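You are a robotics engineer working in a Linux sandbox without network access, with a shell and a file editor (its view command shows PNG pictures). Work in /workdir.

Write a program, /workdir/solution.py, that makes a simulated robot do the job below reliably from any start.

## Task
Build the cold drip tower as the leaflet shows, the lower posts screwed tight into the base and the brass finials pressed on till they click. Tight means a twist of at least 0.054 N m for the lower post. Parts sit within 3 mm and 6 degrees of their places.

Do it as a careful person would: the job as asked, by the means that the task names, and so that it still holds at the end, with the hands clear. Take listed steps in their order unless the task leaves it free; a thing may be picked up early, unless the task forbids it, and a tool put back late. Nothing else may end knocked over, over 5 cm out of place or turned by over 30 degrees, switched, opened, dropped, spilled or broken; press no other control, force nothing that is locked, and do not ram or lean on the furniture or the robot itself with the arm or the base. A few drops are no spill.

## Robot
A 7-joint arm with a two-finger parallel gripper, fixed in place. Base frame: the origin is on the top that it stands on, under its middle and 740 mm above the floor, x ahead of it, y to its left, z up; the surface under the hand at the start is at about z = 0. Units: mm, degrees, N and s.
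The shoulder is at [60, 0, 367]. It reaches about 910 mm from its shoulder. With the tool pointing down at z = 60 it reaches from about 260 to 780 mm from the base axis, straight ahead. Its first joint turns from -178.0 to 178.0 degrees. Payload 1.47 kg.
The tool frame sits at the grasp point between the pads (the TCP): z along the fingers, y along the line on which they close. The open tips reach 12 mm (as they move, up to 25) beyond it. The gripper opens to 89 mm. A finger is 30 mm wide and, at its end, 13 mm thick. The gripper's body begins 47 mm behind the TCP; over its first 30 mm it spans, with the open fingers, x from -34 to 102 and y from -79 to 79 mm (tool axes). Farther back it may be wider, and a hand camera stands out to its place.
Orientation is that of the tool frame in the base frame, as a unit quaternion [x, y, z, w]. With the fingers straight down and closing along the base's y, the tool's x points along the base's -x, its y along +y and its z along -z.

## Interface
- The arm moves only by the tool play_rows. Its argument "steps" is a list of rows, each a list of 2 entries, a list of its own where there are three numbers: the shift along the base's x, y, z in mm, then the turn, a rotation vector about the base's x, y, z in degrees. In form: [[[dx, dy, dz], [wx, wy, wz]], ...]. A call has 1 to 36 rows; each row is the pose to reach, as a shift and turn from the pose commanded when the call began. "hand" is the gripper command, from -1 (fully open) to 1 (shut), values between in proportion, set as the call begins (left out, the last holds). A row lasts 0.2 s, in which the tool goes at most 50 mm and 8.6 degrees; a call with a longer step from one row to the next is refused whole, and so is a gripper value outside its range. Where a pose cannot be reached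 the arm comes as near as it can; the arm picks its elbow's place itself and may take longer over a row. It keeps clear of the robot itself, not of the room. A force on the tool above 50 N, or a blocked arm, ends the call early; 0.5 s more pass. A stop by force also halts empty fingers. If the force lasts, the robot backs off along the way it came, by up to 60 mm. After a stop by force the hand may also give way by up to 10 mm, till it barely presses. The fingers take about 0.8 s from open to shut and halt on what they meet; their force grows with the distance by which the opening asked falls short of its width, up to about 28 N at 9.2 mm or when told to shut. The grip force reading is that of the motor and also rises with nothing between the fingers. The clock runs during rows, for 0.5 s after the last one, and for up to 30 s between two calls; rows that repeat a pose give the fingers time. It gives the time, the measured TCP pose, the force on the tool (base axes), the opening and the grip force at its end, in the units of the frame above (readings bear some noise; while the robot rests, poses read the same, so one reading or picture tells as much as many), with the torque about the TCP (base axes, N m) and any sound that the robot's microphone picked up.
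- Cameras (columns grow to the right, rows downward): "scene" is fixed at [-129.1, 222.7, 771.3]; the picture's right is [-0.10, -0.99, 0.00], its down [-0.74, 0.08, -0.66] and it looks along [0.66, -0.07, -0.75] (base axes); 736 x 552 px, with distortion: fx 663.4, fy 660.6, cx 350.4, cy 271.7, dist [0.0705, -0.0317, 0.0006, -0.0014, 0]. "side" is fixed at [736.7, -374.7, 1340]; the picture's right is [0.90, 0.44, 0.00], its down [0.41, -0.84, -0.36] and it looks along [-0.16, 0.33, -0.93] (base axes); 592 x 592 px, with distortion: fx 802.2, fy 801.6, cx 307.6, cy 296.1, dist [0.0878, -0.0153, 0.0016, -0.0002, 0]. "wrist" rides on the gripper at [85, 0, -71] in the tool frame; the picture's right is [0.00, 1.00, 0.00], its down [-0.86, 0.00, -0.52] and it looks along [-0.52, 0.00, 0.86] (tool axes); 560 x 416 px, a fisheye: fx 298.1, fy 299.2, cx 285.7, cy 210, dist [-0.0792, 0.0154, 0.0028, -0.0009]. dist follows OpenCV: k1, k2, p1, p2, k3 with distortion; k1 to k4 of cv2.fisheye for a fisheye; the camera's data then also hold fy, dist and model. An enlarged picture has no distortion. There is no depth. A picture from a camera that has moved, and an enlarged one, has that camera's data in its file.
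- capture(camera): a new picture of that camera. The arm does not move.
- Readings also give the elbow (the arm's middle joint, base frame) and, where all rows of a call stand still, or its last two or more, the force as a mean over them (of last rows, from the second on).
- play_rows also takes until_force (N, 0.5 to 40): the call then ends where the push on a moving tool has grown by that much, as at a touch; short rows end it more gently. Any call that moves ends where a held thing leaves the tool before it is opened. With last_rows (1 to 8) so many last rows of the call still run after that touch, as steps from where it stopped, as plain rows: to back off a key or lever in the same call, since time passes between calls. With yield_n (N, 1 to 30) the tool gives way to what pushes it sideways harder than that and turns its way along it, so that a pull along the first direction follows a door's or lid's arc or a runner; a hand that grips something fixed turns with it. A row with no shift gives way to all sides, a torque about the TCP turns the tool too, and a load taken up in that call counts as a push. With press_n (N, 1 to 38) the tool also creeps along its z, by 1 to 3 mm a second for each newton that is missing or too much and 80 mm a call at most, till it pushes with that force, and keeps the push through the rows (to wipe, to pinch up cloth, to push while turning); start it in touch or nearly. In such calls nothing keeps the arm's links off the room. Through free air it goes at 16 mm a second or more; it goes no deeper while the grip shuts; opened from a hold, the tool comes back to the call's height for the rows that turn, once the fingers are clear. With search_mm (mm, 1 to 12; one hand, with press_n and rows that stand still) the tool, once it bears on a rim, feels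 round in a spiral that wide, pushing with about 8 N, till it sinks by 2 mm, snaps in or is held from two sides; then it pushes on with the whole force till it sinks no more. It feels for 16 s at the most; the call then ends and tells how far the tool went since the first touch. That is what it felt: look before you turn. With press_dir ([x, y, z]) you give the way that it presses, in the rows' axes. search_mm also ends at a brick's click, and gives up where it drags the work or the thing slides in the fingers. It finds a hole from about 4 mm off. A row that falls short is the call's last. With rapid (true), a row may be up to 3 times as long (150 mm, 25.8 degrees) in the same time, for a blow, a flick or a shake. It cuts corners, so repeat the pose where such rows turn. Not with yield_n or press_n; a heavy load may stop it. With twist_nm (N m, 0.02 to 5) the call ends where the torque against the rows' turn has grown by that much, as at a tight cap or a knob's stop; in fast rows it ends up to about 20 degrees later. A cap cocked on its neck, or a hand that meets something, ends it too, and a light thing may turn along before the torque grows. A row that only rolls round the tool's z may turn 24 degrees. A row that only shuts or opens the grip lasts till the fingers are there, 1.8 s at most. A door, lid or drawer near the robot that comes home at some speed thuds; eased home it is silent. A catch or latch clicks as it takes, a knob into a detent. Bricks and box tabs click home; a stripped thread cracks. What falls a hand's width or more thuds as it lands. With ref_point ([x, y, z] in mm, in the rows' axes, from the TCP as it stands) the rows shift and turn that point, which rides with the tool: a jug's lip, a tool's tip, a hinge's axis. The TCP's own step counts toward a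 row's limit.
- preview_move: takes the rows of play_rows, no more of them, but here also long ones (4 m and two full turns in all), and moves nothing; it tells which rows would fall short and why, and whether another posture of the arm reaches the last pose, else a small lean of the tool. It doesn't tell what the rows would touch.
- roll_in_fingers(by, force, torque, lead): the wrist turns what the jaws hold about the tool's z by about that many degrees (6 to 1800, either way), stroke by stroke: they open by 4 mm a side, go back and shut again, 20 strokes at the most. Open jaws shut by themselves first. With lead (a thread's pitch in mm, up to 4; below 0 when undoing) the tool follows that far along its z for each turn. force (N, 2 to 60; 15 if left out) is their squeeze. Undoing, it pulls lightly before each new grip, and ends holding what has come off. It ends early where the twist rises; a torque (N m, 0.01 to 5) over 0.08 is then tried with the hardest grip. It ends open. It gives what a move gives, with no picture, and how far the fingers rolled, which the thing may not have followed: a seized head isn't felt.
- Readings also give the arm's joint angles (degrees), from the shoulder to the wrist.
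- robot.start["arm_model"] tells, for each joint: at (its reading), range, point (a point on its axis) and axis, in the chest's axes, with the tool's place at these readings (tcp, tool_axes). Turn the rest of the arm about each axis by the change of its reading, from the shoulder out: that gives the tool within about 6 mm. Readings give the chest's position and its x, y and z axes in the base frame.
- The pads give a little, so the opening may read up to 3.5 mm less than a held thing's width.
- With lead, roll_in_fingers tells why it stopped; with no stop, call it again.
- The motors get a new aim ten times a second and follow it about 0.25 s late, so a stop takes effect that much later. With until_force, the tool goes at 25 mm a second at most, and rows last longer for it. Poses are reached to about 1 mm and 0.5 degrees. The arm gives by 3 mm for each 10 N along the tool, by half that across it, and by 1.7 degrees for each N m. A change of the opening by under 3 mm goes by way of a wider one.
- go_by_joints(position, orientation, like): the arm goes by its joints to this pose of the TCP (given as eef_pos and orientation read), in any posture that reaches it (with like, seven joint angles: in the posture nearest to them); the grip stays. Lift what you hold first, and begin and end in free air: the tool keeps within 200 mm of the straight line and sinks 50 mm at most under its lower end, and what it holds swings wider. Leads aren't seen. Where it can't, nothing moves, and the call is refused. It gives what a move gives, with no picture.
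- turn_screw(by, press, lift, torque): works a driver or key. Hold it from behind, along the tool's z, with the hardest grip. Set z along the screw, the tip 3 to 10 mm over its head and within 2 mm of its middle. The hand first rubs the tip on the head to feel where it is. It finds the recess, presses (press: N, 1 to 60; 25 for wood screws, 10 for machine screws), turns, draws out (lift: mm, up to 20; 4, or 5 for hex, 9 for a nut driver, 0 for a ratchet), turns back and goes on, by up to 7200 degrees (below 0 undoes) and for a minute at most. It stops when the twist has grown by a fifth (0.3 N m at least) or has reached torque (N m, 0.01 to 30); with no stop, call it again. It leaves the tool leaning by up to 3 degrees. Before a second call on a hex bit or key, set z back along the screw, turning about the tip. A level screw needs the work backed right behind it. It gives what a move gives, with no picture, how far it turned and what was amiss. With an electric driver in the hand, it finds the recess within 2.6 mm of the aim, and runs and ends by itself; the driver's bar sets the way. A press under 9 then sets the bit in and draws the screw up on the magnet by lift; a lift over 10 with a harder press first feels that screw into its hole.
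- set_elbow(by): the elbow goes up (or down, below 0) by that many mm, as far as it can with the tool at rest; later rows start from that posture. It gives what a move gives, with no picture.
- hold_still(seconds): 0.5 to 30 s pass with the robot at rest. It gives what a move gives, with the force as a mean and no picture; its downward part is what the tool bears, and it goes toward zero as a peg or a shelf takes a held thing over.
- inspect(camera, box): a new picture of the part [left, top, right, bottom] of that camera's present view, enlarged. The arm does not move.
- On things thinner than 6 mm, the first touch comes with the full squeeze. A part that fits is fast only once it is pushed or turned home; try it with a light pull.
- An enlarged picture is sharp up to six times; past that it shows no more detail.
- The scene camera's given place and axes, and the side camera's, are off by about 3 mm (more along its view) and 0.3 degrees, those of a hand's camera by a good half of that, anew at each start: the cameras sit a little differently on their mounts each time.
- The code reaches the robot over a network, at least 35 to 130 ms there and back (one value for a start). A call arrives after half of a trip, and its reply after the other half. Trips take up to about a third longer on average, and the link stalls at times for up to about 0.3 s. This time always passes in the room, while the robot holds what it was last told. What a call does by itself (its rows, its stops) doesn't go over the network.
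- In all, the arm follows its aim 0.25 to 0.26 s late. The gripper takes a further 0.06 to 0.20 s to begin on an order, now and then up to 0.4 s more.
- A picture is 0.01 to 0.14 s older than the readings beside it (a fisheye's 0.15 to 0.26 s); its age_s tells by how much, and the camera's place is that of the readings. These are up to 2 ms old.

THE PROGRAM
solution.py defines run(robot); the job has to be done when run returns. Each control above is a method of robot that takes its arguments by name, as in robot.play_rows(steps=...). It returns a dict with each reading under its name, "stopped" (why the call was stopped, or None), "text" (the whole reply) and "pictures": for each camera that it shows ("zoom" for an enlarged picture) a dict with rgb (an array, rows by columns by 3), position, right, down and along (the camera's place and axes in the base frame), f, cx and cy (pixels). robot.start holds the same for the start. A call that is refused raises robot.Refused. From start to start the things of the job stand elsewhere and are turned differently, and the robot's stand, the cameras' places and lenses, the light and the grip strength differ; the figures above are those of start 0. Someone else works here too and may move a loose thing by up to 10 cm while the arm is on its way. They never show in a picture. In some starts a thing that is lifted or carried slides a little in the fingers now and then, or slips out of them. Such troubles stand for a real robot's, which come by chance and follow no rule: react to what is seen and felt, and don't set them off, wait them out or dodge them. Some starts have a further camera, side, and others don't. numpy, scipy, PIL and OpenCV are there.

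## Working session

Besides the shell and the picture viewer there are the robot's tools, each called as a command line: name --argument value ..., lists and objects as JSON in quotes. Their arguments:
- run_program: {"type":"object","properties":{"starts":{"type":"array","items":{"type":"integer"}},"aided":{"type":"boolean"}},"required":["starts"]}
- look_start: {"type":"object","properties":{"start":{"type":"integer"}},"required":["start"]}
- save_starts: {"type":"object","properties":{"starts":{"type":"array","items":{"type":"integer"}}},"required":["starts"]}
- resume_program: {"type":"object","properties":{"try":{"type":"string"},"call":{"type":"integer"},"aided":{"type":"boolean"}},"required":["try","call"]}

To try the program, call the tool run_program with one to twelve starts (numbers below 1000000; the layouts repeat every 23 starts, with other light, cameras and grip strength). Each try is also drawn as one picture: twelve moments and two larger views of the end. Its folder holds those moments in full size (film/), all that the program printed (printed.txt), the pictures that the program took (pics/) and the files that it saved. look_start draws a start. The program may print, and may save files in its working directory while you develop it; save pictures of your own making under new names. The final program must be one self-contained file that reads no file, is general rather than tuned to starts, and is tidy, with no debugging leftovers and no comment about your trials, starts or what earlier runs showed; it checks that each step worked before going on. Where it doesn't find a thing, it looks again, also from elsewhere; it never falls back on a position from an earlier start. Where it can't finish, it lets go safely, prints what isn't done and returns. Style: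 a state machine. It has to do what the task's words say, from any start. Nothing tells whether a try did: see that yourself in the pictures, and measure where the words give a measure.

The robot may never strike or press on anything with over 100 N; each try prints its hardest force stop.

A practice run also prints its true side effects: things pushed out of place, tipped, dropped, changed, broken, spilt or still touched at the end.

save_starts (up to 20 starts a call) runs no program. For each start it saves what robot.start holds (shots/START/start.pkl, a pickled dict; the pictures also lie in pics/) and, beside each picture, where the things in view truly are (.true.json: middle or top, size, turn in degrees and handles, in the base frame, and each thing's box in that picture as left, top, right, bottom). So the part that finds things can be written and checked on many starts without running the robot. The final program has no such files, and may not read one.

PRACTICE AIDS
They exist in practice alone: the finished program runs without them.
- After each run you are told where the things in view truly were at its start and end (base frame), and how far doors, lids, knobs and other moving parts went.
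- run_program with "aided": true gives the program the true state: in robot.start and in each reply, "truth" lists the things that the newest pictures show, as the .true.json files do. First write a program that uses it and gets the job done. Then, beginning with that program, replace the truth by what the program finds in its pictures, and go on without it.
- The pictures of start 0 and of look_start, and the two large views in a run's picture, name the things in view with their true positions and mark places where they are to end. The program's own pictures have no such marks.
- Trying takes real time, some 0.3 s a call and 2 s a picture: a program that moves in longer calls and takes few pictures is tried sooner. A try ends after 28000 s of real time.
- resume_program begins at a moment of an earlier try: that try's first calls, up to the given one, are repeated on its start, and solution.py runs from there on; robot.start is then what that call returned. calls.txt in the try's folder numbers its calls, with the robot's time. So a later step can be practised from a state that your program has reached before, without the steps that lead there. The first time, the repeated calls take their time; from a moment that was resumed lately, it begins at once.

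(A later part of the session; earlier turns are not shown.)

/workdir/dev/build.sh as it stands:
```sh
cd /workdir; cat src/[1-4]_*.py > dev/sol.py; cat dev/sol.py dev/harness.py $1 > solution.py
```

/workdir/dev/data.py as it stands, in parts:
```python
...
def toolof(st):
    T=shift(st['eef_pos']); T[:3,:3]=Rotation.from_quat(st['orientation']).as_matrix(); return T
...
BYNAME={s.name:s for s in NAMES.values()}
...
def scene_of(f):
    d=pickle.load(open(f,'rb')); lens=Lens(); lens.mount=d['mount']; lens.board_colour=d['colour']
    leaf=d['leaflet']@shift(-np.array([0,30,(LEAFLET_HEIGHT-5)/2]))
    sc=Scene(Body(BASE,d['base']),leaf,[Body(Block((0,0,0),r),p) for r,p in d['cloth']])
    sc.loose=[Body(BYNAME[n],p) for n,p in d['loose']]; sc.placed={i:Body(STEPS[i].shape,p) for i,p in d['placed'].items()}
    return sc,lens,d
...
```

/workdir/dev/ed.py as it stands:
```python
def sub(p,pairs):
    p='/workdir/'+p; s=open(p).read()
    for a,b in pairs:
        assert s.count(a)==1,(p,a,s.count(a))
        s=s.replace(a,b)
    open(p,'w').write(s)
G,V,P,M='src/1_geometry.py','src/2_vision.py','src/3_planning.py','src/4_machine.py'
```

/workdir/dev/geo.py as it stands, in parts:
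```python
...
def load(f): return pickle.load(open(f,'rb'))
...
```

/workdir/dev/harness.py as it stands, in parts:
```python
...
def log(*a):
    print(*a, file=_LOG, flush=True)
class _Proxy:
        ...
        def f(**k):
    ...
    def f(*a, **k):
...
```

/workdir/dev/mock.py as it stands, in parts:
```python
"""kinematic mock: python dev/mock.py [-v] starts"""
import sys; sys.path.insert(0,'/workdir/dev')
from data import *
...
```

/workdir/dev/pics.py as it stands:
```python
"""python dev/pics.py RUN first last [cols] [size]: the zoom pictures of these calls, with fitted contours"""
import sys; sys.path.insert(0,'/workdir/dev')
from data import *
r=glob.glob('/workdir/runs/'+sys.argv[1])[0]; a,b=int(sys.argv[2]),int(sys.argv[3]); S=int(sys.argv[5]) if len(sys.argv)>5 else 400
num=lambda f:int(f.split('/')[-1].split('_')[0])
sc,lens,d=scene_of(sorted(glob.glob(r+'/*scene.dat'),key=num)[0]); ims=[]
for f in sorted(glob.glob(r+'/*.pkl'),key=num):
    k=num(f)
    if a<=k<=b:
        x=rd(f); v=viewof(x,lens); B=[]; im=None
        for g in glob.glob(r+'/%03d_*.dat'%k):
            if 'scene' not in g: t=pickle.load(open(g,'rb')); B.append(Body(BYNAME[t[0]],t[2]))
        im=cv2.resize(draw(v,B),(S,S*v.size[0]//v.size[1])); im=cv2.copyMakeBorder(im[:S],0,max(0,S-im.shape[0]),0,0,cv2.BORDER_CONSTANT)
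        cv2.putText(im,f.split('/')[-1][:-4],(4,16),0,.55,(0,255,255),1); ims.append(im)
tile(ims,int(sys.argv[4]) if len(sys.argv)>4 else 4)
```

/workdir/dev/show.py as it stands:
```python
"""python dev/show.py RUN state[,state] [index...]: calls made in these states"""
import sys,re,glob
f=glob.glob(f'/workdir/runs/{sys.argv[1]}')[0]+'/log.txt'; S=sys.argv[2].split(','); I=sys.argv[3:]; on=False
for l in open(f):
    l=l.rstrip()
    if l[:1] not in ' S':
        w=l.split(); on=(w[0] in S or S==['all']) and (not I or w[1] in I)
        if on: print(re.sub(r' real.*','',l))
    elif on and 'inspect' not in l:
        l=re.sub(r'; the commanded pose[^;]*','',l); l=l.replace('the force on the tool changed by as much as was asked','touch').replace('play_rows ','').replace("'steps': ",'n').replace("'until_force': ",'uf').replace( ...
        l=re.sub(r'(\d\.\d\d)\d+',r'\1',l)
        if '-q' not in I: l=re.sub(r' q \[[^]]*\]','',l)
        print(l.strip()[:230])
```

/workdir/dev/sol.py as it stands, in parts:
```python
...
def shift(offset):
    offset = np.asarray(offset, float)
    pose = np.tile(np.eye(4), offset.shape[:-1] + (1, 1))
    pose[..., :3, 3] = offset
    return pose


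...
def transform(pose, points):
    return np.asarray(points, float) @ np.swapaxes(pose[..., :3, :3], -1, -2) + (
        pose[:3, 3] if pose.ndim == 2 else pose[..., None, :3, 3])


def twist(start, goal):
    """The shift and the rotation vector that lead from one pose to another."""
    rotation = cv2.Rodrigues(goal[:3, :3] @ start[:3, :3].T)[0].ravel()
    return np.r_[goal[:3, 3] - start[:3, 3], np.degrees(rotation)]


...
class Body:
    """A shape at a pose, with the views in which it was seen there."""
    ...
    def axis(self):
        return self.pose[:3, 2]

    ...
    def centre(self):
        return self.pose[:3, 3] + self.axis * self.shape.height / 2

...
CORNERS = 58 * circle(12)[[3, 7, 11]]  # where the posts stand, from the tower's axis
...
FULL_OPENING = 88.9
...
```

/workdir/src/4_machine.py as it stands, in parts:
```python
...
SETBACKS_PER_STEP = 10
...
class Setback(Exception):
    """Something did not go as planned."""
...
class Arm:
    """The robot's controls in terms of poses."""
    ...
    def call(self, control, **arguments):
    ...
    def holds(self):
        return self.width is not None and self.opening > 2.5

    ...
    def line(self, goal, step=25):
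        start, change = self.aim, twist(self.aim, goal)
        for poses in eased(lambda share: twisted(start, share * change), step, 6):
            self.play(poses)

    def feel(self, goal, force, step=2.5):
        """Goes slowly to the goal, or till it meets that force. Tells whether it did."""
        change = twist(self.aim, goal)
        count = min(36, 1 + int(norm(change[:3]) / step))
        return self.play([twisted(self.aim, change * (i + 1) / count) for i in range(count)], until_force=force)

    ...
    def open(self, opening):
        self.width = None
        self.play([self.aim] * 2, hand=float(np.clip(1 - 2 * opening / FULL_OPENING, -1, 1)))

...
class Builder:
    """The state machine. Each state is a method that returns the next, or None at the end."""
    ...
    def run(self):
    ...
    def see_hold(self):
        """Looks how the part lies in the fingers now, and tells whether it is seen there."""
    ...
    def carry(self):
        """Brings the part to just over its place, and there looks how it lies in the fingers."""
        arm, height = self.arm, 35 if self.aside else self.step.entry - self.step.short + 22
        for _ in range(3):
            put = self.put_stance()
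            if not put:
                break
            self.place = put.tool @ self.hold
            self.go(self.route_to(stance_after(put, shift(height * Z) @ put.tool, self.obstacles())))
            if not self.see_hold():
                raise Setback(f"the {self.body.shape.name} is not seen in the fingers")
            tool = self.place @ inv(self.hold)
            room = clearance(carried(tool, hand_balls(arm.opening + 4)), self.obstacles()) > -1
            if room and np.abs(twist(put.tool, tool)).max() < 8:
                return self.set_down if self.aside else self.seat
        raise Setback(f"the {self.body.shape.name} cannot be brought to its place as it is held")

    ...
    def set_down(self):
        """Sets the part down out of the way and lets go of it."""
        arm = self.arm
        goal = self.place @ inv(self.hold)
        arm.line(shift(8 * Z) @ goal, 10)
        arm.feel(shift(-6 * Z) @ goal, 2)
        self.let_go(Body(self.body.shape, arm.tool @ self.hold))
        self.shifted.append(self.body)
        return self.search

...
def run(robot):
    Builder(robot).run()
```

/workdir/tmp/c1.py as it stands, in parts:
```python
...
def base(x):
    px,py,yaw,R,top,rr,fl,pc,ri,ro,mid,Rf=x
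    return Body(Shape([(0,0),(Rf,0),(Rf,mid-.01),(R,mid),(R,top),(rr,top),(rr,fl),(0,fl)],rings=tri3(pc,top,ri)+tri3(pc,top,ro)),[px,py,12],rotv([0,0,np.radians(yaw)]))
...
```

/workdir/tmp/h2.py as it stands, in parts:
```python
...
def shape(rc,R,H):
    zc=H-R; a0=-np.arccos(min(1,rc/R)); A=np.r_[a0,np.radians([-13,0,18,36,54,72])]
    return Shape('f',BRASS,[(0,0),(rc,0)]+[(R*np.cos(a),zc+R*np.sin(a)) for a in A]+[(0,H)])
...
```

```bash
cd /workdir && export OMP_NUM_THREADS=1; cat > tmp/e.py <<'E'
import sys; sys.path.insert(0,'/workdir/dev')
from ed import *
sub(M,[('''            if not self.see_hold():
                raise Setback(f"the {self.body.shape.name} is not seen in the fingers")
''','''            if not self.see_hold() and not self.aside:
                raise Setback(f"the {self.body.shape.name} is not seen in the fingers")
'''),
('''        goal = self.place @ inv(self.hold)
        arm.line(shift(8 * Z) @ goal, 10)
        arm.feel(shift(-6 * Z) @ goal, 2)
''','''        goal = self.place @ inv(self.hold)
        arm.line(shift(30 * Z) @ goal, 10)
        arm.feel(shift(-6 * Z) @ goal, 2)
''')])
E
python tmp/e.py
cat > dev/h_drop.py <<'E'
# ---- test hook: lets go of some parts in mid-carry, to practise the recovery ----
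import random as _rd
MAX_T = 3200; SETBACKS_PER_STEP = 6
DROPS = {}
def HOOK(robot):
    start = int(_os.getcwd().split('start')[-1]); rnd = _rd.Random(start)
    which = DROPS.get(start)
    todo = {i: (rnd.uniform(25, 60) if rnd.random() < 0.35 else rnd.uniform(60, 420)) for i in range(18) if (rnd.random() < 0.3 if which is None else i in which)}
    log('   @ drops', {i: round(d) for i, d in todo.items()})
    b = Builder(robot); real = Arm.play
    def play(self, poses, **o):
        if self.holds() and _P.tag in ('lift', 'carry') and not b.aside and b.index in todo and not o:
            at = self.aim
            for k, p in enumerate(poses):
                todo[b.index] -= norm(p[:3, 3] - at[:3, 3]); at = p
                if todo[b.index] < 0:
                    del todo[b.index]; real(self, poses[:k + 1]); log('   @ FORCED DROP', b.body.shape.name, Body(b.body.shape, self.tool @ b.hold).centre.round())
                    rest = (poses[k + 1:k + 4] or [p] * 2)
                    self.call('play_rows', steps=[twist(self.aim, q).reshape(2, 3).tolist() for q in rest], hand=float(np.clip(1 - 2 * (self.opening + 12) / FULL_OPENING, -1, 1)))
                    self.aim = rest[-1]
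                    return real(self, [self.aim] * 3, hand=1)
        return real(self, poses, **o)
    Arm.play = play
    b.run()
E
sh dev/build.sh dev/h_drop.py; (timeout 550 python dev/mock.py 4 > tmp/m4.txt 2>&1 &) ; timeout 550 python dev/mock.py 11; cat tmp/m4.txt
```

```text
The tower is built.
11 cara L0 c0.5; lowe L0 c0.2; lowe L0 c0.3; lowe L0 c0.6; wide L0 c0.6; grou L0 c0.7; filt L30 c4.3; spre L0 c2.2; uppe L0 c0.2; uppe L0 c0.4; uppe L0 c0.5; narr L45 c6.0; fini L0 c2.1; fini L-15 c2.5; fini L-90 c7.8; valv L0 c2.6; wate L0 c0.7; lid L45 c7.0;  | placed 18 sim 790 calls 263 pics 76 cpu 129
The tower is built.
4 cara L0 c0.3; lowe L0 c0.2; lowe L0 c0.3; lowe L0 c0.3; wide L0 c0.7; grou L-75 c4.5; filt L0 c4.0; spre L0 c2.1; uppe L0 c0.2; uppe L0 c0.4; uppe L0 c0.6; narr L-45 c4.9; fini L0 c1.9; fini L0 c2.9; fini L-75 c6.2; valv L-60 c5.7; wate L0 c0.8; lid L30 c3.8;  | placed 18 sim 801 calls 261 pics 76 cpu 115
```

run_program --starts '[24,26,28,30]' --aided true

```text
start 24: the program ran to its end; ended at 1321 s after 654 calls; force stops 0; side effects: none; picture: runs/028_start24/film.png
truly, at the start (base frame, mm): upper post middle [543.0, -270.0, 62.0], turned -45.0 degrees; upper post middle [578.0, -305.0, 62.0], turned -45.0 degrees; upper post middle [614.0, -341.0, 62.0], turned -45.0 degrees; wide holed shelf middle [185.0, -169.0, 30.0], turned -45.0 degrees; narrow holed shelf middle [595.0, -579.0, 30.0], turned -45.0 degrees; small glass carafe middle [239.0, -331.0, 46.0], turned -117.0 degrees; grounds glass middle [379.0, -184.0, 44.0], turned -67.0 degrees; ceramic filter middle [457.0, -92.0, 28.0], turned -134.0 degrees; drip spreader middle [296.0, -59.0, 23.0], turned 180.0 degrees; brass drip valve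 middle [434.0, -504.0, 35.0], turned -5.0 degrees; water glass middle [568.0, -443.0, 55.0], turned 40.0 degrees; walnut tower lid middle [693.0, -509.0, 27.0], turned 132.0 degrees; lower post middle [423.0, -150.0, 76.0], turned -45.0 degrees; brass finial middle [346.0, -18.0, 24.0], turned 97.0 degrees; lower post middle [458.0, -185.0, 76.0], turned -45.0 degrees; brass finial middle [600.0, -393.0, 24.0], turned 81.0 degrees
truly, at the end (base frame, mm): upper post middle [543.0, -270.0, 62.0], turned -45.0 degrees; upper post middle [579.0, -305.0, 62.0], turned -45.0 degrees; upper post middle [614.0, -341.0, 62.0], turned -45.0 degrees; wide holed shelf middle [185.0, -169.0, 30.0], turned -45.0 degrees; narrow holed shelf middle [595.0, -579.0, 30.0], turned -45.0 degrees; small glass carafe middle [396.0, -367.0, 57.0], turned -124.0 degrees; grounds glass middle [354.0, -134.0, 39.0], turned -58.0 degrees; ceramic filter middle [458.0, -91.0, 28.0], turned -134.0 degrees; drip spreader middle [296.0, -59.0, 23.0], turned 180.0 degrees; brass drip valve middle [434.0, -504.0, 35.0], turned -5.0 degrees; water glass middle [568.0, -443.0, 55.0], turned 40.0 degrees; walnut tower lid middle [693.0, -509.0, 27.0], turned 132.0 degrees; lower post middle [341.0, -351.0, 83.0], turned -88.0 degrees; brass finial middle [347.0, -18.0, 24.0], turned 97.0 degrees; lower post middle [335.0, -244.0, 19.0], turned 108.0 degrees; brass finial middle [600.0, -393.0, 24.0], turned 81.0 degrees
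Setback in approach: the carafe is not where it was seen
Setback in carry: the part left the fingers
Setback in grasp: the fingers met something on their way to the lower post
Setback in seat: the lower post does not go into its seat
Setback in seat: the lower post does not go into its seat
Setback in seat: the lower post does not go into its seat
Setback in grasp: the fingers met something on their way to the lower post
Setback in seat: the lower post does not go into its seat
Not done: lower post, wide shelf, grounds glass, filter, spreader, upper post, upper post, upper post, narrow shelf, finial, finial, finial, valve, water glass, lid
sim 1321 real 2260 cpu 271

start 26: the program ran to its end; ended at 2078 s after 910 calls; force stops 0; side effects: none; picture: runs/028_start26/film.png
truly, at the start (base frame, mm): upper post middle [575.0, 193.0, 62.0], turned 0.0 degrees; upper post middle [625.0, 193.0, 62.0], turned 0.0 degrees; upper post middle [675.0, 193.0, 62.0], turned 0.0 degrees; wide holed shelf middle [250.0, 11.0, 30.0], turned 0.0 degrees; narrow holed shelf middle [830.0, 11.0, 30.0], turned 0.0 degrees; small glass carafe middle [402.0, -10.0, 46.0], turned 75.0 degrees; grounds glass middle [390.0, 83.0, 46.0], turned 0.0 degrees; ceramic filter middle [251.0, 236.0, 34.0], turned -23.0 degrees; drip spreader middle [301.0, 143.0, 23.0], turned -163.0 degrees; brass drip valve middle [679.0, -67.0, 35.0], turned 166.0 degrees; water glass middle [900.0, 143.0, 55.0], turned 149.0 degrees; walnut tower lid middle [777.0, 150.0, 27.0], turned 165.0 degrees; lower post middle [405.0, 193.0, 76.0], turned 0.0 degrees; brass finial middle [365.0, 264.0, 12.0], turned 122.0 degrees; lower post middle [455.0, 193.0, 76.0], turned 0.0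 degrees; brass finial middle [402.0, -99.0, 9.0], turned -18.0 degrees
truly, at the end (base frame, mm): upper post middle [489.0, -8.0, 178.0], turned 21.0 degrees; upper post middle [539.0, 79.0, 178.0], turned 5.0 degrees; upper post middle [589.0, -8.0, 178.0], turned -44.0 degrees; wide holed shelf middle [540.0, 21.0, 124.0], turned 0.0 degrees; narrow holed shelf middle [539.0, 20.0, 212.0], turned 120.0 degrees; small glass carafe middle [540.0, 21.0, 57.0], turned 60.0 degrees; grounds glass middle [541.0, 20.0, 130.0], turned -1.0 degrees; ceramic filter middle [541.0, 19.0, 130.0], turned -56.0 degrees; drip spreader middle [541.0, 20.0, 166.0], turned 161.0 degrees; brass drip valve middle [539.0, 20.0, 209.0], turned 176.0 degrees; water glass middle [539.0, 20.0, 261.0], turned 148.0 degrees; walnut tower lid middle [540.0, 20.0, 312.0], turned 170.0 degrees; lower post middle [540.0, 79.0, 83.0], turned -19.0 degrees; brass finial middle [589.0, -8.0, 229.0], turned 169.0 degrees; lower post middle [489.0, -8.0, 83.0], turned -120.0 degrees; brass finial middle [489.0, -8.0, 229.0], turned 3.0 degrees
Setback in lift: the part left the fingers
Setback in screw: the post does not come tight
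Setback in approach: the lower post is not where it was seen
Setback in carry: the part left the fingers
Setback in screw: the post does not come tight
Setback in carry: the part left the fingers
Setback in carry: the part left the fingers
Setback in carry: the part left the fingers
Setback in grasp: the fingers met something on their way to the finial
Setback in carry: the part left the fingers
The tower is built.
sim 2077 real 3557 cpu 501

start 28: the program ran to its end; ended at 718 s after 323 calls; force stops 0; side effects: none; picture: runs/028_start28/film.png
truly, at the start (base frame, mm): upper post middle [575.0, 193.0, 62.0], turned 0.0 degrees; upper post middle [625.0, 193.0, 62.0], turned 0.0 degrees; upper post middle [675.0, 193.0, 62.0], turned 0.0 degrees; wide holed shelf middle [250.0, 11.0, 30.0], turned 0.0 degrees; narrow holed shelf middle [830.0, 11.0, 30.0], turned 0.0 degrees; small glass carafe middle [381.0, 24.0, 46.0], turned -151.0 degrees; grounds glass middle [407.0, 136.0, 44.0], turned 101.0 degrees; ceramic filter middle [164.0, 199.0, 34.0], turned -103.0 degrees; drip spreader middle [261.0, 185.0, 23.0], turned -59.0 degrees; brass drip valve middle [723.0, 155.0, 35.0], turned 77.0 degrees; water glass middle [675.0, 47.0, 55.0], turned -98.0 degrees; walnut tower lid middle [790.0, 138.0, 27.0], turned -178.0 degrees; lower post middle [405.0, 193.0, 76.0], turned 0.0 degrees; brass finial middle [663.0, 129.0, 24.0], turned 16.0 degrees; lower post middle [455.0, 193.0, 76.0], turned 0.0 degrees; brass finial middle [354.0, 230.0, 24.0], turned -106.0 degrees
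truly, at the end (base frame, mm): upper post middle [575.0, 193.0, 62.0], turned 0.0 degrees; upper post middle [625.0, 193.0, 62.0], turned 0.0 degrees; upper post middle [675.0, 193.0, 62.0], turned 0.0 degrees; wide holed shelf middle [250.0, 11.0, 30.0], turned 0.0 degrees; narrow holed shelf middle [830.0, 11.0, 30.0], turned 0.0 degrees; small glass carafe middle [541.0, 21.0, 57.0], turned -151.0 degrees; grounds glass middle [407.0, 136.0, 44.0], turned 101.0 degrees; ceramic filter middle [164.0, 199.0, 34.0], turned -103.0 degrees; drip spreader middle [261.0, 185.0, 23.0], turned -59.0 degrees; brass drip valve middle [723.0, 155.0, 35.0], turned 77.0 degrees; water glass middle [675.0, 47.0, 55.0], turned -98.0 degrees; walnut tower lid middle [790.0, 138.0, 27.0], turned -178.0 degrees; lower post middle [490.0, -8.0, 83.0], turned -68.0 degrees; brass finial middle [663.0, 129.0, 24.0], turned 16.0 degrees; lower post middle [655.0, 59.0, 20.0], turned 179.0 degrees; brass finial middle [354.0, 230.0, 24.0], turned -106.0 degrees
Setback in lift: the part left the fingers
Setback in lift: the part left the fingers
Setback in grasp: the fingers met something on their way to the lower post
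Setback in grasp: the fingers met something on their way to the lower post
Setback in carry: the part left the fingers
Setback in choose: no lower post has been found
Setback in choose: no lower post has been found
Setback in choose: no lower post has been found
Setback in make_way: the lower post cannot be gripped
Not done: lower post, wide shelf, grounds glass, filter, spreader, upper post, upper post, upper post, narrow shelf, finial, finial, finial, valve, water glass, lid
sim 718 real 1166 cpu 161

start 30: the program ran to its end; ended at 1229 s after 509 calls; force stops 0; side effects: none; picture: runs/028_start30/film.png
truly, at the start (base frame, mm): upper post middle [543.0, -270.0, 62.0], turned -45.0 degrees; upper post middle [578.0, -305.0, 62.0], turned -45.0 degrees; upper post middle [614.0, -341.0, 62.0], turned -45.0 degrees; wide holed shelf middle [185.0, -169.0, 30.0], turned -45.0 degrees; narrow holed shelf middle [595.0, -579.0, 30.0], turned -45.0 degrees; small glass carafe middle [267.0, -284.0, 46.0], turned -45.0 degrees; grounds glass middle [395.0, -194.0, 44.0], turned 124.0 degrees; ceramic filter middle [476.0, -274.0, 34.0], turned -17.0 degrees; drip spreader middle [296.0, -23.0, 23.0], turned 31.0 degrees; brass drip valve middle [652.0, -392.0, 35.0], turned -163.0 degrees; water glass middle [563.0, -389.0, 55.0], turned 46.0 degrees; walnut tower lid middle [714.0, -517.0, 27.0], turned 7.0 degrees; lower post middle [423.0, -150.0, 76.0], turned -45.0 degrees; brass finial middle [324.0, -151.0, 24.0], turned -61.0 degrees; lower post middle [458.0, -185.0, 76.0], turned -45.0 degrees; brass finial middle [204.0, -304.0, 24.0], turned 128.0 degrees
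truly, at the end (base frame, mm): upper post middle [543.0, -270.0, 62.0], turned -45.0 degrees; upper post middle [579.0, -305.0, 62.0], turned -45.0 degrees; upper post middle [614.0, -341.0, 62.0], turned -45.0 degrees; wide holed shelf middle [185.0, -169.0, 30.0], turned -45.0 degrees; narrow holed shelf middle [595.0, -579.0, 30.0], turned -45.0 degrees; small glass carafe middle [397.0, -367.0, 57.0], turned -15.0 degrees; grounds glass middle [387.0, -187.0, 39.0], turned 82.0 degrees; ceramic filter middle [476.0, -274.0, 34.0], turned -17.0 degrees; drip spreader middle [296.0, -23.0, 23.0], turned 31.0 degrees; brass drip valve middle [652.0, -392.0, 35.0], turned -163.0 degrees; water glass middle [563.0, -389.0, 55.0], turned 46.0 degrees; walnut tower lid middle [714.0, -517.0, 27.0], turned 7.0 degrees; lower post middle [340.0, -352.0, 83.0], turned -78.0 degrees; brass finial middle [324.0, -151.0, 24.0], turned -61.0 degrees; lower post middle [437.0, -326.0, 83.0], turned -75.0 degrees; brass finial middle [204.0, -304.0, 24.0], turned 128.0 degrees
Setback in lift: the part left the fingers
Setback in lift: the part slid in the fingers
Setback in seat: the lower post does not go into its seat
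Setback in screw: the post does not come tight
Setback in choose: no lower post has been found
Setback in choose: no lower post has been found
Setback in choose: no lower post has been found
Setback in choose: no lower post has been found
Setback in choose: no lower post has been found
Not done: lower post, wide shelf, grounds glass, filter, spreader, upper post, upper post, upper post, narrow shelf, finial, finial, finial, valve, water glass, lid
sim 1229 real 2166 cpu 257
```

```bash
cd /workdir; grep -E "^[a-zS]|@ (plan|FORCED|drops|found|is_seated|find_held)" runs/028_start24/log.txt | grep -vE "^(lift|carry|release|recover|grasp|choose|approach)" | sed -E "s/ real [0-9]+//; s/@ found .*(\('lower post', [^)]*\))[^l]*missing/found \1 missing/" | cut -c1-150 | head -90
```

```text
   @ drops {2: 130, 4: 114, 11: 405, 16: 364, 17: 36}
find_board None False
survey None False
   @ found [('narrow shelf', [595.0, -580.0, 30.0], 0), ('wide shelf', [184.0, -170.0, 29.0], 0), ('water glass', [568.0, -444.0, 55.0], 0), ('grounds
   @ plan carafe [ 239. -332.   45.] T0 lean 0 hold [ 0. -0. 41.] cost 0.5 cpu 3.2
SETBACK approach the carafe is not where it was seen
search 0 carafe
   @ found [('narrow shelf', [595.0, -580.0, 30.0], 0), ('wide shelf', [184.0, -170.0, 29.0], 0), ('water glass', [568.0, -444.0, 55.0], 0), ('grounds
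   @ plan carafe [ 287. -287.   45.] T0 lean 0 hold [ 0.  0. 41.] cost 0.4 cpu 0.5
   @ find_held carafe 0.71 [-0.4 -0.4 -0.5  0.   0.   0. ] 1.0s
seat 0 carafe
   @ find_held carafe 0.74 [ 0.  -0.4 -0.  -0.   0.1  0. ] 0.9s
verify 0 carafe
   @ is_seated carafe True 0.67 [-0.3  0.  -0.   0.1  0.1 -0. ] [ 396.4 -367.8   56.2]
   @ plan lower post [ 494. -222.   75.] T0 lean 0 hold [ 0.  0. 95.] cost 0.2 cpu 3.2
   @ find_held lower post 0.93 [-0.5 -0.1 -0.5 -0.4  0.1 -0. ] 0.4s
seat 1 lower post
   @ find_held lower post 0.96 [-0.5 -0.6 -0.1  0.2 -0.4  0. ] 0.4s
screw 1 lower post
verify 1 lower post
   @ is_seated lower post True 0.83 [ 0.3 -0.2 -0.3  0.2  0.1 -0. ] [ 438.1 -327.1   81.2]
   @ plan lower post [ 458. -186.   75.] T0 lean 0 hold [ 0.  0. 95.] cost 0.4 cpu 1.5
   @ FORCED DROP lower post [ 428. -231.  154.]
SETBACK carry the part left the fingers
search 2 lower post
   @ is_seated carafe True 0.59 [-0.4 -0.2  0.1  0.   0.  -0. ] [ 396.  -368.    56.3]
   found ('lower post', [338.0, -245.0, 15.0], 90) missing [] mount [ 0.2  -1.41  2.18  0.02  0.1   0.15] base [ 396.65 -367.98   11.2    -0.2    -0.0
   @ plan lower post [ 423. -151.   75.] T0 lean 0 hold [ 0.  0. 95.] cost 0.3 cpu 7.3
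   @ find_held lower post 0.97 [ 0.1  0.3 -0.1 -0.   0.2  0. ] 0.5s
seat 2 lower post
   @ find_held lower post 0.97 [-0.2 -0.2 -0.   0.1 -0.1 -0. ] 0.5s
screw 2 lower post
verify 2 lower post
   @ is_seated lower post True 0.70 [ 0.1  0.6  0.1  0.2  0.2 -0. ] [ 340.9 -352.3   81.8]
make_way 3 lower post
   @ plan grounds glass [ 379. -184.   42.] T0 lean -30 hold [26. -0. 53.] cost 2.8 cpu 23.0
   @ find_held grounds glass 0.39 [-0.9 -0.4 -0.7  0.2  0.1 -0.1] 2.8s
set_down 3 lower post
search 3 lower post
   @ found [('narrow shelf', [595.0, -580.0, 30.0], 0), ('wide shelf', [184.0, -170.0, 29.0], 0), ('water glass', [568.0, -444.0, 55.0], 0), ('upper p
   @ plan lower post [ 337. -243.   19.] T89 lean -75 hold [81.  0. 44.] cost 6.3 cpu 8.8
SETBACK grasp the fingers met something on their way to the lower post
search 3 lower post
   @ found [('narrow shelf', [595.0, -580.0, 30.0], 0), ('wide shelf', [184.0, -170.0, 29.0], 0), ('water glass', [568.0, -444.0, 55.0], 0), ('upper p
   @ plan lower post [ 337. -244.   19.] T90 lean -75 hold [84.  0. 47.] cost 6.6 cpu 8.7
   @ find_held lower post 0.91 [ 0.6 -1.2  1.  -0.  -0.5  0.1] 0.4s
seat 3 lower post
   @ find_held lower post 0.91 [-0.   0.1  0.1  0.  -0.1 -0. ] 0.3s
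   @ find_held lower post 0.92 [ 0.1  0.5 -0.1 -0.   0.1  0.1] 0.4s
   @ find_held lower post 0.89 [ 0.2 -0.7 -0.1  0.   0.2 -0.2] 0.5s
   @ find_held lower post 0.87 [ 0.2  0.3 -0.2  0.   0.3 -0.1] 0.5s
SETBACK seat the lower post does not go into its seat
   @ find_held lower post 0.86 [-0.  -0.3 -0.3  0.1  0.2 -0.4] 0.5s
   @ find_held lower post 0.90 [-0.8  1.3 -5.6 -0.   3.2  0. ] 0.5s
set_down 3 lower post
search 3 lower post
   found ('lower post', [336.0, -243.0, 19.0], 92) missing [] mount [ 0.2  -1.41  2.18  0.02  0.1   0.15] base [ 396.65 -367.98   11.2    -0.2    -0.0
   @ plan lower post [ 336. -243.   19.] T92 lean -75 hold [84.  0. 47.] cost 7.0 cpu 7.9
   @ find_held lower post 0.93 [ 1.  -1.5  0.8  0.1 -0.2 -0.2] 0.7s
seat 3 lower post
   @ find_held lower post 0.90 [-0.4  1.5  0.1 -0.2 -0.3  0.6] 0.6s
   @ find_held lower post 0.91 [ 0.1 -0.   0.1 -0.  -0.   0.1] 0.7s
   @ find_held lower post 0.92 [-0.1  0.  -0.4 -0.   0.3 -0. ] 0.5s
   @ find_held lower post 0.90 [ 0.3  0.3 -0.1  0.   0.3 -0.1] 0.5s
SETBACK seat the lower post does not go into its seat
   @ find_held lower post 0.88 [ 0.  -0.3 -0.3  0.   0.2 -0.1] 0.5s
   @ find_held lower post 0.95 [-0.4  1.8 -0.6 -0.   0.4  0.1] 0.3s
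set_down 3 lower post
search 3 lower post
   found ('lower post', [336.0, -244.0, 18.0], 90) missing [] mount [ 0.2  -1.41  2.18  0.02  0.1   0.15] base [ 396.65 -367.98   11.2    -0.2    -0.0
   @ plan lower post [ 336. -244.   18.] T90 lean -75 hold [84.  0. 47.] cost 6.9 cpu 8.1
   @ find_held lower post 0.90 [ 0.8 -1.2  0.5  0.  -0.  -0.1] 0.7s
seat 3 lower post
   @ find_held lower post 0.87 [-0.   0.9  0.3 -0.  -0.3  0.1] 0.6s
   @ find_held lower post 0.89 [ 0.1  0.5  0.2 -0.1 -0.1  0.3] 0.7s
   @ find_held lower post 0.92 [-0.4  0.2 -0.3 -0.   0.1  0.1] 0.6s
   @ find_held lower post 0.91 [ 0.5 -0.2 -0.   0.   0.3 -0.1] 0.6s
SETBACK seat the lower post does not go into its seat
   @ find_held lower post 0.89 [-0.2  0.  -0.3  0.   0.1 -0. ] 0.5s
   @ find_held lower post 0.98 [-0.6  1.1 -0.4  0.   0.1 -0.1] 0.6s
set_down 3 lower post
search 3 lower post
   found ('lower post', [335.0, -245.0, 18.0], 90) missing [] mount [ 0.2  -1.41  2.18  0.02  0.1   0.15] base [ 396.65 -367.98   11.2    -0.2    -0.0
   @ plan lower post [ 335. -245.   18.] T90 lean -75 hold [81. -0. 44.] cost 6.7 cpu 12.4
SETBACK grasp the fingers met something on their way to the lower post
search 3 lower post
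   found ('lower post', [335.0, -245.0, 19.0], 89) missing [] mount [ 0.2  -1.41  2.18  0.02  0.1   0.15] base [ 396.65 -367.98   11.2    -0.2    -0.0
   @ plan lower post [ 335. -245.   19.] T89 lean -75 hold [84. -0. 47.] cost 6.5 cpu 14.6
   @ find_held lower post 0.92 [ 1.  -0.8  0.9 -0.  -0.2  0.1] 0.5s
seat 3 lower post
```

View /workdir/runs/028_start24/film.png

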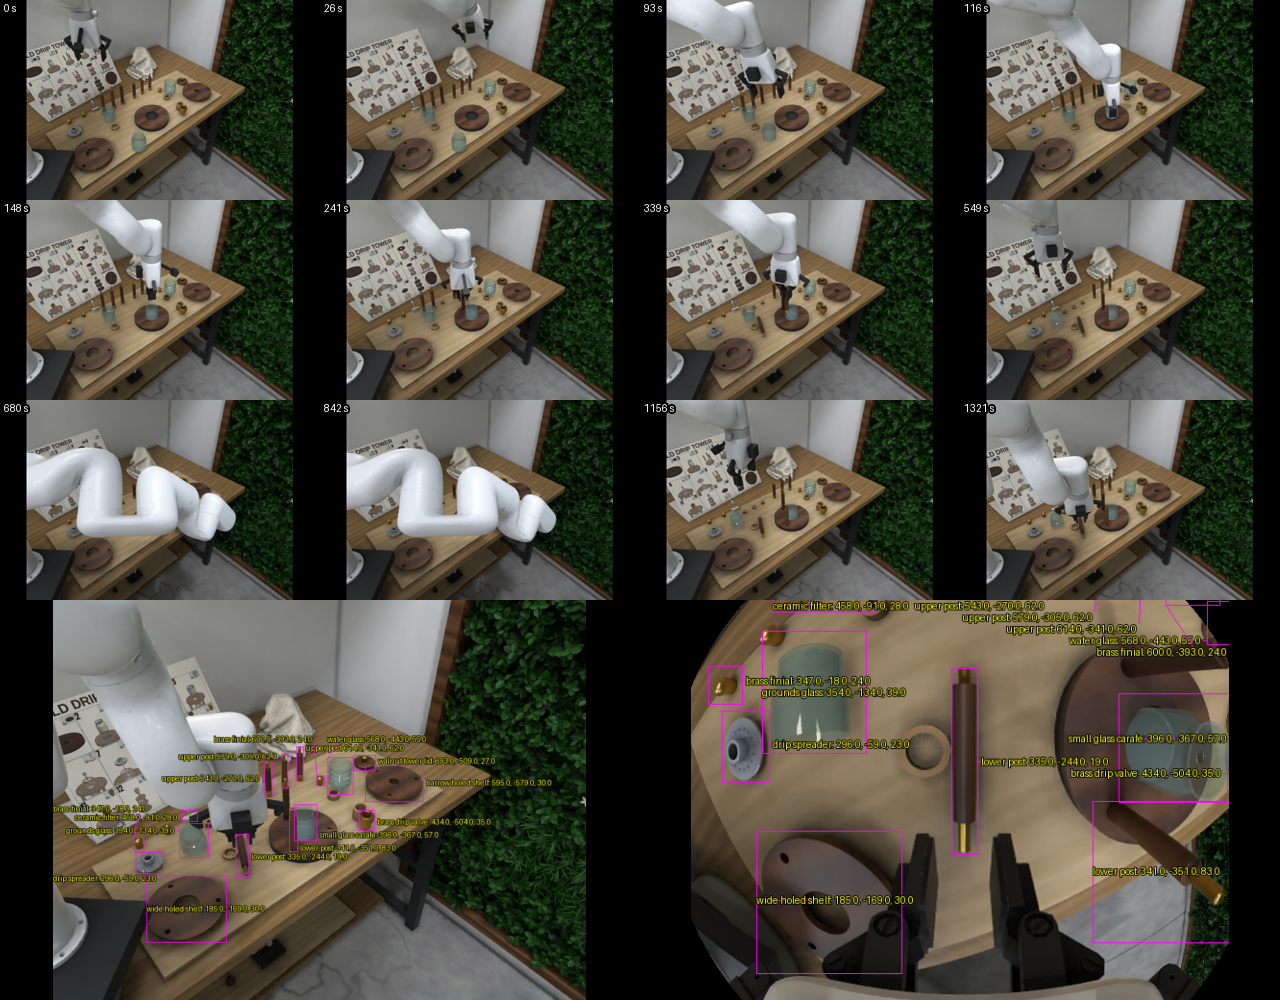

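```bash
cd /workdir && python dev/show.py 028_start24 grasp,carry,seat 3 | cut -c1-170 | head -50; python dev/show.py 028_start24 seat 1 2 | cut -c1-150
```

```text
grasp 3 lower post
176 481 {n6,uf5} [382.8,-185.4,69.9] o 67.4 F [-0.2,-0.3,0.3]
177 483 {n4,hand: 1} [383.0,-185.1,70.2] o 54.1 F [-0.3,0.0,-0.3]
carry 3 lower post
180 520 {n23} [374.3,-164.0,331.2] o 54.1 F [0.4,-0.4,-1.2]
181 523 {n14} [330.5,-145.7,81.8] o 54.1 F [-0.3,-0.3,-0.7]
@ find_held grounds glass 0.39 [-0.9 -0.4 -0.7  0.2  0.1 -0.1] 2.8s
grasp 3 lower post
207 572 {n7,uf5} [311.3,-253.6,41.0] o 27.5 F [-0.7,0.0,1.8] row 7: touch
SETBACK grasp the fingers met something on their way to the lower post
grasp 3 lower post
228 614 {n7,uf5} [307.7,-256.6,41.3] o 27.9 F [0.2,0.8,-0.5]
229 616 {n4,hand: 1} [307.6,-256.6,41.2] o 14.8 F [0.3,-0.1,0.3]
carry 3 lower post
232 624 {n4} [333.9,-274.1,174.9] o 14.8 F [0.9,0.5,-0.6]
233 630 {n24} [369.7,-373.6,222.3] o 14.8 F [1.0,-0.2,-0.4]
234 635 {n21} [395.7,-438.9,146.9] o 14.8 F [0.4,-0.5,-0.8]
@ find_held lower post 0.91 [ 0.6 -1.2  1.  -0.  -0.5  0.1] 0.4s
seat 3 lower post
237 638 {n4} [395.2,-438.2,130.2] o 14.8 F [0.6,-0.4,-1.0]
238 639 {n6,uf4} [395.8,-438.8,126.0] o 14.8 F [-0.3,-0.4,0.3] row 4: touch
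@ find_held lower post 0.91 [-0.   0.1  0.1  0.  -0.1 -0. ] 0.3s
241 642 {n2} [394.4,-438.0,130.7] o 14.8 F [-0.7,0.5,-0.3]
242 644 {n6,uf4} [394.7,-438.7,126.6] o 14.8 F [0.6,-0.6,-0.1] row 4: touch
243 645 {n2} [393.2,-439.8,130.3] o 14.8 F [-0.4,0.7,-0.4]
244 646 {n6,uf4} [393.5,-439.5,126.8] o 14.8 F [0.2,0.6,0.3] row 4: touch
245 647 {n2} [395.4,-438.4,131.0] o 14.8 F [1.2,0.3,-0.5]
246 649 {n6,uf4} [395.4,-437.7,126.6] o 14.8 F [0.4,0.3,0.5] row 5: touch
247 650 {n2} [393.9,-439.8,130.0] o 14.8 F [0.0,-0.3,-0.8]
248 651 {n6,uf4} [394.3,-439.6,126.5] o 14.8 F [-0.5,0.4,0.4] row 4: touch
249 652 {n2} [395.8,-439.0,131.0] o 14.8 F [0.5,0.6,-1.7]
250 654 {n6,uf4} [394.6,-439.7,126.5] o 14.8 F [-0.3,0.4,1.2] row 5: touch
251 654 {n2} [394.4,-437.8,130.9] o 14.8 F [-0.5,-0.1,0.9]
252 656 {n6,uf4} [394.3,-437.5,126.6] o 15.2 F [-0.5,-0.1,0.8] row 5: touch
253 657 {n2} [394.1,-439.7,130.4] o 14.7 F [-0.3,0.0,-0.6]
254 658 {n6,uf4} [395.0,-439.7,126.4] o 14.7 F [0.0,1.4,1.0] row 4: touch
255 660 {n2} [395.8,-439.2,130.6] o 14.7 F [0.1,-0.4,0.3]
256 661 {n6,uf4} [396.1,-439.2,126.7] o 14.9 F [0.8,0.3,2.0] row 4: touch
@ find_held lower post 0.92 [ 0.1  0.5 -0.1 -0.   0.1  0.1] 0.4s
259 664 {n2} [393.6,-438.6,131.1] o 15.0 F [-0.6,-0.5,-0.5]
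260 665 {n6,uf4} [393.3,-438.4,126.5] o 15.0 F [-0.2,-0.2,0.9] row 5: touch
261 666 {n2} [394.3,-440.1,129.7] o 15.0 F [0.3,0.3,0.0]
262 668 {n6,uf4} [395.5,-439.5,126.3] o 15.0 F [0.7,-0.2,-0.8] row 5: touch
263 669 {n2} [395.0,-438.9,131.0] o 15.0 F [-1.2,0.9,-1.0]
264 670 {n6,uf4} [396.4,-439.3,126.6] o 15.0 F [-0.3,-0.1,0.2] row 4: touch
265 671 {n2} [393.0,-439.1,130.9] o 15.0 F [0.3,0.9,0.2]
266 673 {n6,uf4} [393.0,-438.6,126.5] o 15.0 F [-0.2,0.6,0.3] row 4: touch
267 674 {n2} [395.4,-439.6,131.1] o 15.0 F [-0.5,0.4,-0.1]
268 675 {n6,uf4} [395.5,-440.0,126.5] o 15.0 F [1.2,0.5,0.7] row 5: touch
269 676 {n2} [394.2,-437.7,131.1] o 15.0 F [0.0,-0.5,-0.6]
seat 1 lower post
97 168 {n4} [437.3,-327.5,129.8] o 15.0 F [-0.4,0.4,-0.6]
98 170 {n6,uf4} [436.6,-327.8,126.2] o 15.0 F [-0.1,0.0,-0.1] row 4: touch
@ find_held lower post 0.96 [-0.5 -0.6 -0.1  0.2 -0.4  0. ] 0.4s
101 173 {n2} [437.7,-327.4,129.5] o 15.0 F [-0.3,0.3,-0.8]
102 175 {n6,uf4} [438.5,-326.8,119.1] o 15.0 F [-0.7,-0.9,0.4] row 6: touch
seat 2 lower post
153 344 {n4} [340.3,-353.3,131.1] o 14.7 F [0.4,-0.2,-0.1]
154 346 {n6,uf4} [340.1,-352.5,125.2] o 14.7 F [-0.4,-0.2,-0.3] row 5: touch
@ find_held lower post 0.97 [-0.2 -0.2 -0.   0.1 -0.1 -0. ] 0.5s
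157 349 {n2} [341.2,-352.6,129.7] o 14.7 F [0.5,0.6,0.7]
158 350 {n6,uf4} [340.9,-352.2,125.4] o 14.7 F [-0.2,-0.3,-1.0] row 4: touch
159 351 {n2} [339.8,-352.2,129.9] o 14.7 F [0.0,0.0,-0.8]
160 353 {n6,uf4} [339.9,-353.5,125.9] o 14.7 F [-0.2,0.4,0.9] row 4: touch
161 354 {n2} [341.4,-350.6,131.8] o 14.7 F [-0.3,0.7,-0.3]
162 356 {n6,uf4} [339.8,-351.0,119.0] o 14.7 F [0.2,0.1,0.1] row 6: touch
```

```bash
cd /workdir && export OMP_NUM_THREADS=1; cat > tmp/a.py <<'E'
import sys; sys.path.insert(0,'/workdir/dev')
from data import *
num=lambda f:int(f.split('/')[-1].split('_')[0])
r='runs/028_start24'
for g in sorted(glob.glob(r+'/*_held.dat'),key=num)[3:22]:
    name,before,after,n=pickle.load(open(g,'rb')); d=pickle.load(open(glob.glob(r+'/%03d_*.pkl'%n)[0],'rb')); b=Body(BYNAME[name],after)
    c=[t for t in d['truth'] if t['name']==name]; 
    if c:
        t=min(c,key=lambda t:norm(np.array(t['centre'])-b.centre)); print(n,b.centre.round(1),'foot',after[:3,3].round(1),'axis',b.axis.round(3),'| true',t['centre'],t['tilt'],t['size'],t.get('foot_top_z'), 'toolz',toolof(d['state'])[:3,2].round(2))
sc,lens,d=scene_of(sorted(glob.glob(r+'/*scene.dat'),key=num)[0]); print(transform(sc.base.pose,CORNERS))
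E
python tmp/a.py; python dev/pics.py 028_start24 222 258 3 420
```

```text
100 [ 436.8 -326.9   93. ] foot [ 436.7 -326.9   31.5] axis [0. 0. 1.] | true [458.0, -185.0, 76.0] 0 [15.0, 15.0, 123.0] [14.0, 137.0] toolz [ 0.01  0.   -1.  ]
152 [ 340.2 -353.5  113.5] foot [ 340.5 -353.7   52. ] axis [-0.  0.  1.] | true [341.0, -354.0, 115.0] 0 [15.0, 15.0, 123.0] [53.0, 176.0] toolz [ 0. -0. -1.]
156 [ 340.5 -352.8   91.5] foot [ 340.6 -352.9   30. ] axis [-0.  0.  1.] | true [341.0, -353.0, 93.0] 0 [15.0, 15.0, 123.0] [31.0, 154.0] toolz [ 0. -0. -1.]
183 [ 353.4 -135.1   72.5] foot [ 381.8 -122.1   67. ] axis [-0.9  -0.41  0.17] | true [354.0, -135.0, 73.0] 80 [54.0, 54.0, 63.0] [30.0, 116.0] toolz [ 0.7   0.31 -0.64]
236 [ 412.9 -423.9  113.8] foot [ 413.2 -424.    52.3] axis [-0.01  0.    1.  ] | true [411.0, -424.0, 114.0] 1 [15.0, 15.0, 123.0] [53.0, 176.0] toolz [ 0.68  0.68 -0.26]
240 [ 412.9 -423.6   92.6] foot [ 413.4 -423.6   31.1] axis [-0.01 -0.    1.  ] | true [411.0, -424.0, 93.0] 1 [15.0, 15.0, 123.0] [32.0, 155.0] toolz [ 0.68  0.68 -0.27]
258 [ 412.8 -423.9   92.6] foot [ 412.5 -424.3   31.1] axis [0.01 0.01 1.  ] | true [410.0, -425.0, 94.0] 3 [15.0, 15.0, 123.0] [32.0, 155.0] toolz [ 0.68  0.67 -0.28]
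276 [ 411.9 -422.7   92. ] foot [ 411.6 -423.2   30.5] axis [0.01 0.01 1.  ] | true [409.0, -424.0, 94.0] 4 [15.0, 15.0, 123.0] [32.0, 156.0] toolz [ 0.68  0.67 -0.28]
294 [ 412.  -423.5   91.7] foot [ 411.6 -424.1   30.2] axis [0.01 0.01 1.  ] | true [409.0, -425.0, 94.0] 5 [15.0, 15.0, 123.0] [31.0, 156.0] toolz [ 0.68  0.67 -0.28]
306 [ 414.2 -423.3   91.5] foot [ 414.4 -423.9   30. ] axis [-0.    0.01  1.  ] | true [411.0, -425.0, 94.0] 5 [15.0, 15.0, 123.0] [31.0, 156.0] toolz [ 0.69  0.67 -0.27]
312 [ 334.6 -244.3   54.9] foot [ 391.1 -220.5   58.7] axis [-0.92 -0.39 -0.06] | true [334.0, -244.0, 57.0] 95 [15.0, 15.0, 123.0] [42.0, 72.0] toolz [ 0.26  0.11 -0.96]
341 [ 412.5 -424.5  114.5] foot [ 412.9 -424.6   53. ] axis [-0.01  0.    1.  ] | true [411.0, -425.0, 115.0] 1 [15.0, 15.0, 123.0] [53.0, 177.0] toolz [ 0.68  0.68 -0.26]
345 [ 411.3 -422.5   92.9] foot [ 411.  -422.1   31.4] axis [ 0.01 -0.01  1.  ] | true [409.0, -423.0, 94.0] 1 [15.0, 15.0, 123.0] [32.0, 155.0] toolz [ 0.68  0.68 -0.26]
363 [ 413.2 -423.9   92.7] foot [ 413.1 -424.    31.2] axis [0. 0. 1.] | true [411.0, -425.0, 94.0] 2 [15.0, 15.0, 123.0] [32.0, 155.0] toolz [ 0.68  0.68 -0.27]
381 [ 412.2 -423.    92.8] foot [ 412.  -423.5   31.3] axis [0.   0.01 1.  ] | true [409.0, -424.0, 94.0] 3 [15.0, 15.0, 123.0] [32.0, 155.0] toolz [ 0.68  0.68 -0.27]
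399 [ 412.1 -422.7   92.3] foot [ 412.4 -423.3   30.8] axis [-0.    0.01  1.  ] | true [409.0, -424.0, 94.0] 4 [15.0, 15.0, 123.0] [31.0, 156.0] toolz [ 0.68  0.68 -0.26]
411 [ 412.2 -424.    92.4] foot [ 411.9 -424.6   30.9] axis [0.01 0.01 1.  ] | true [409.0, -426.0, 94.0] 4 [15.0, 15.0, 123.0] [31.0, 156.0] toolz [ 0.68  0.68 -0.26]
417 [ 336.3 -243.6   52.6] foot [ 394.3 -223.    52.4] axis [-0.94 -0.34  0.  ] | true [336.0, -243.0, 56.0] 93 [15.0, 15.0, 123.0] [42.0, 69.0] toolz [ 0.23  0.09 -0.97]
447 [ 412.7 -424.9  115.6] foot [ 412.9 -425.    54.1] axis [-0.  0.  1.] | true [411.0, -426.0, 116.0] 1 [15.0, 15.0, 123.0] [54.0, 177.0] toolz [ 0.69  0.68 -0.26]
[[ 437.65 -326.96   11.05]
 [ 340.62 -352.98   11.14]
 [ 411.67 -424.     11.41]]
```

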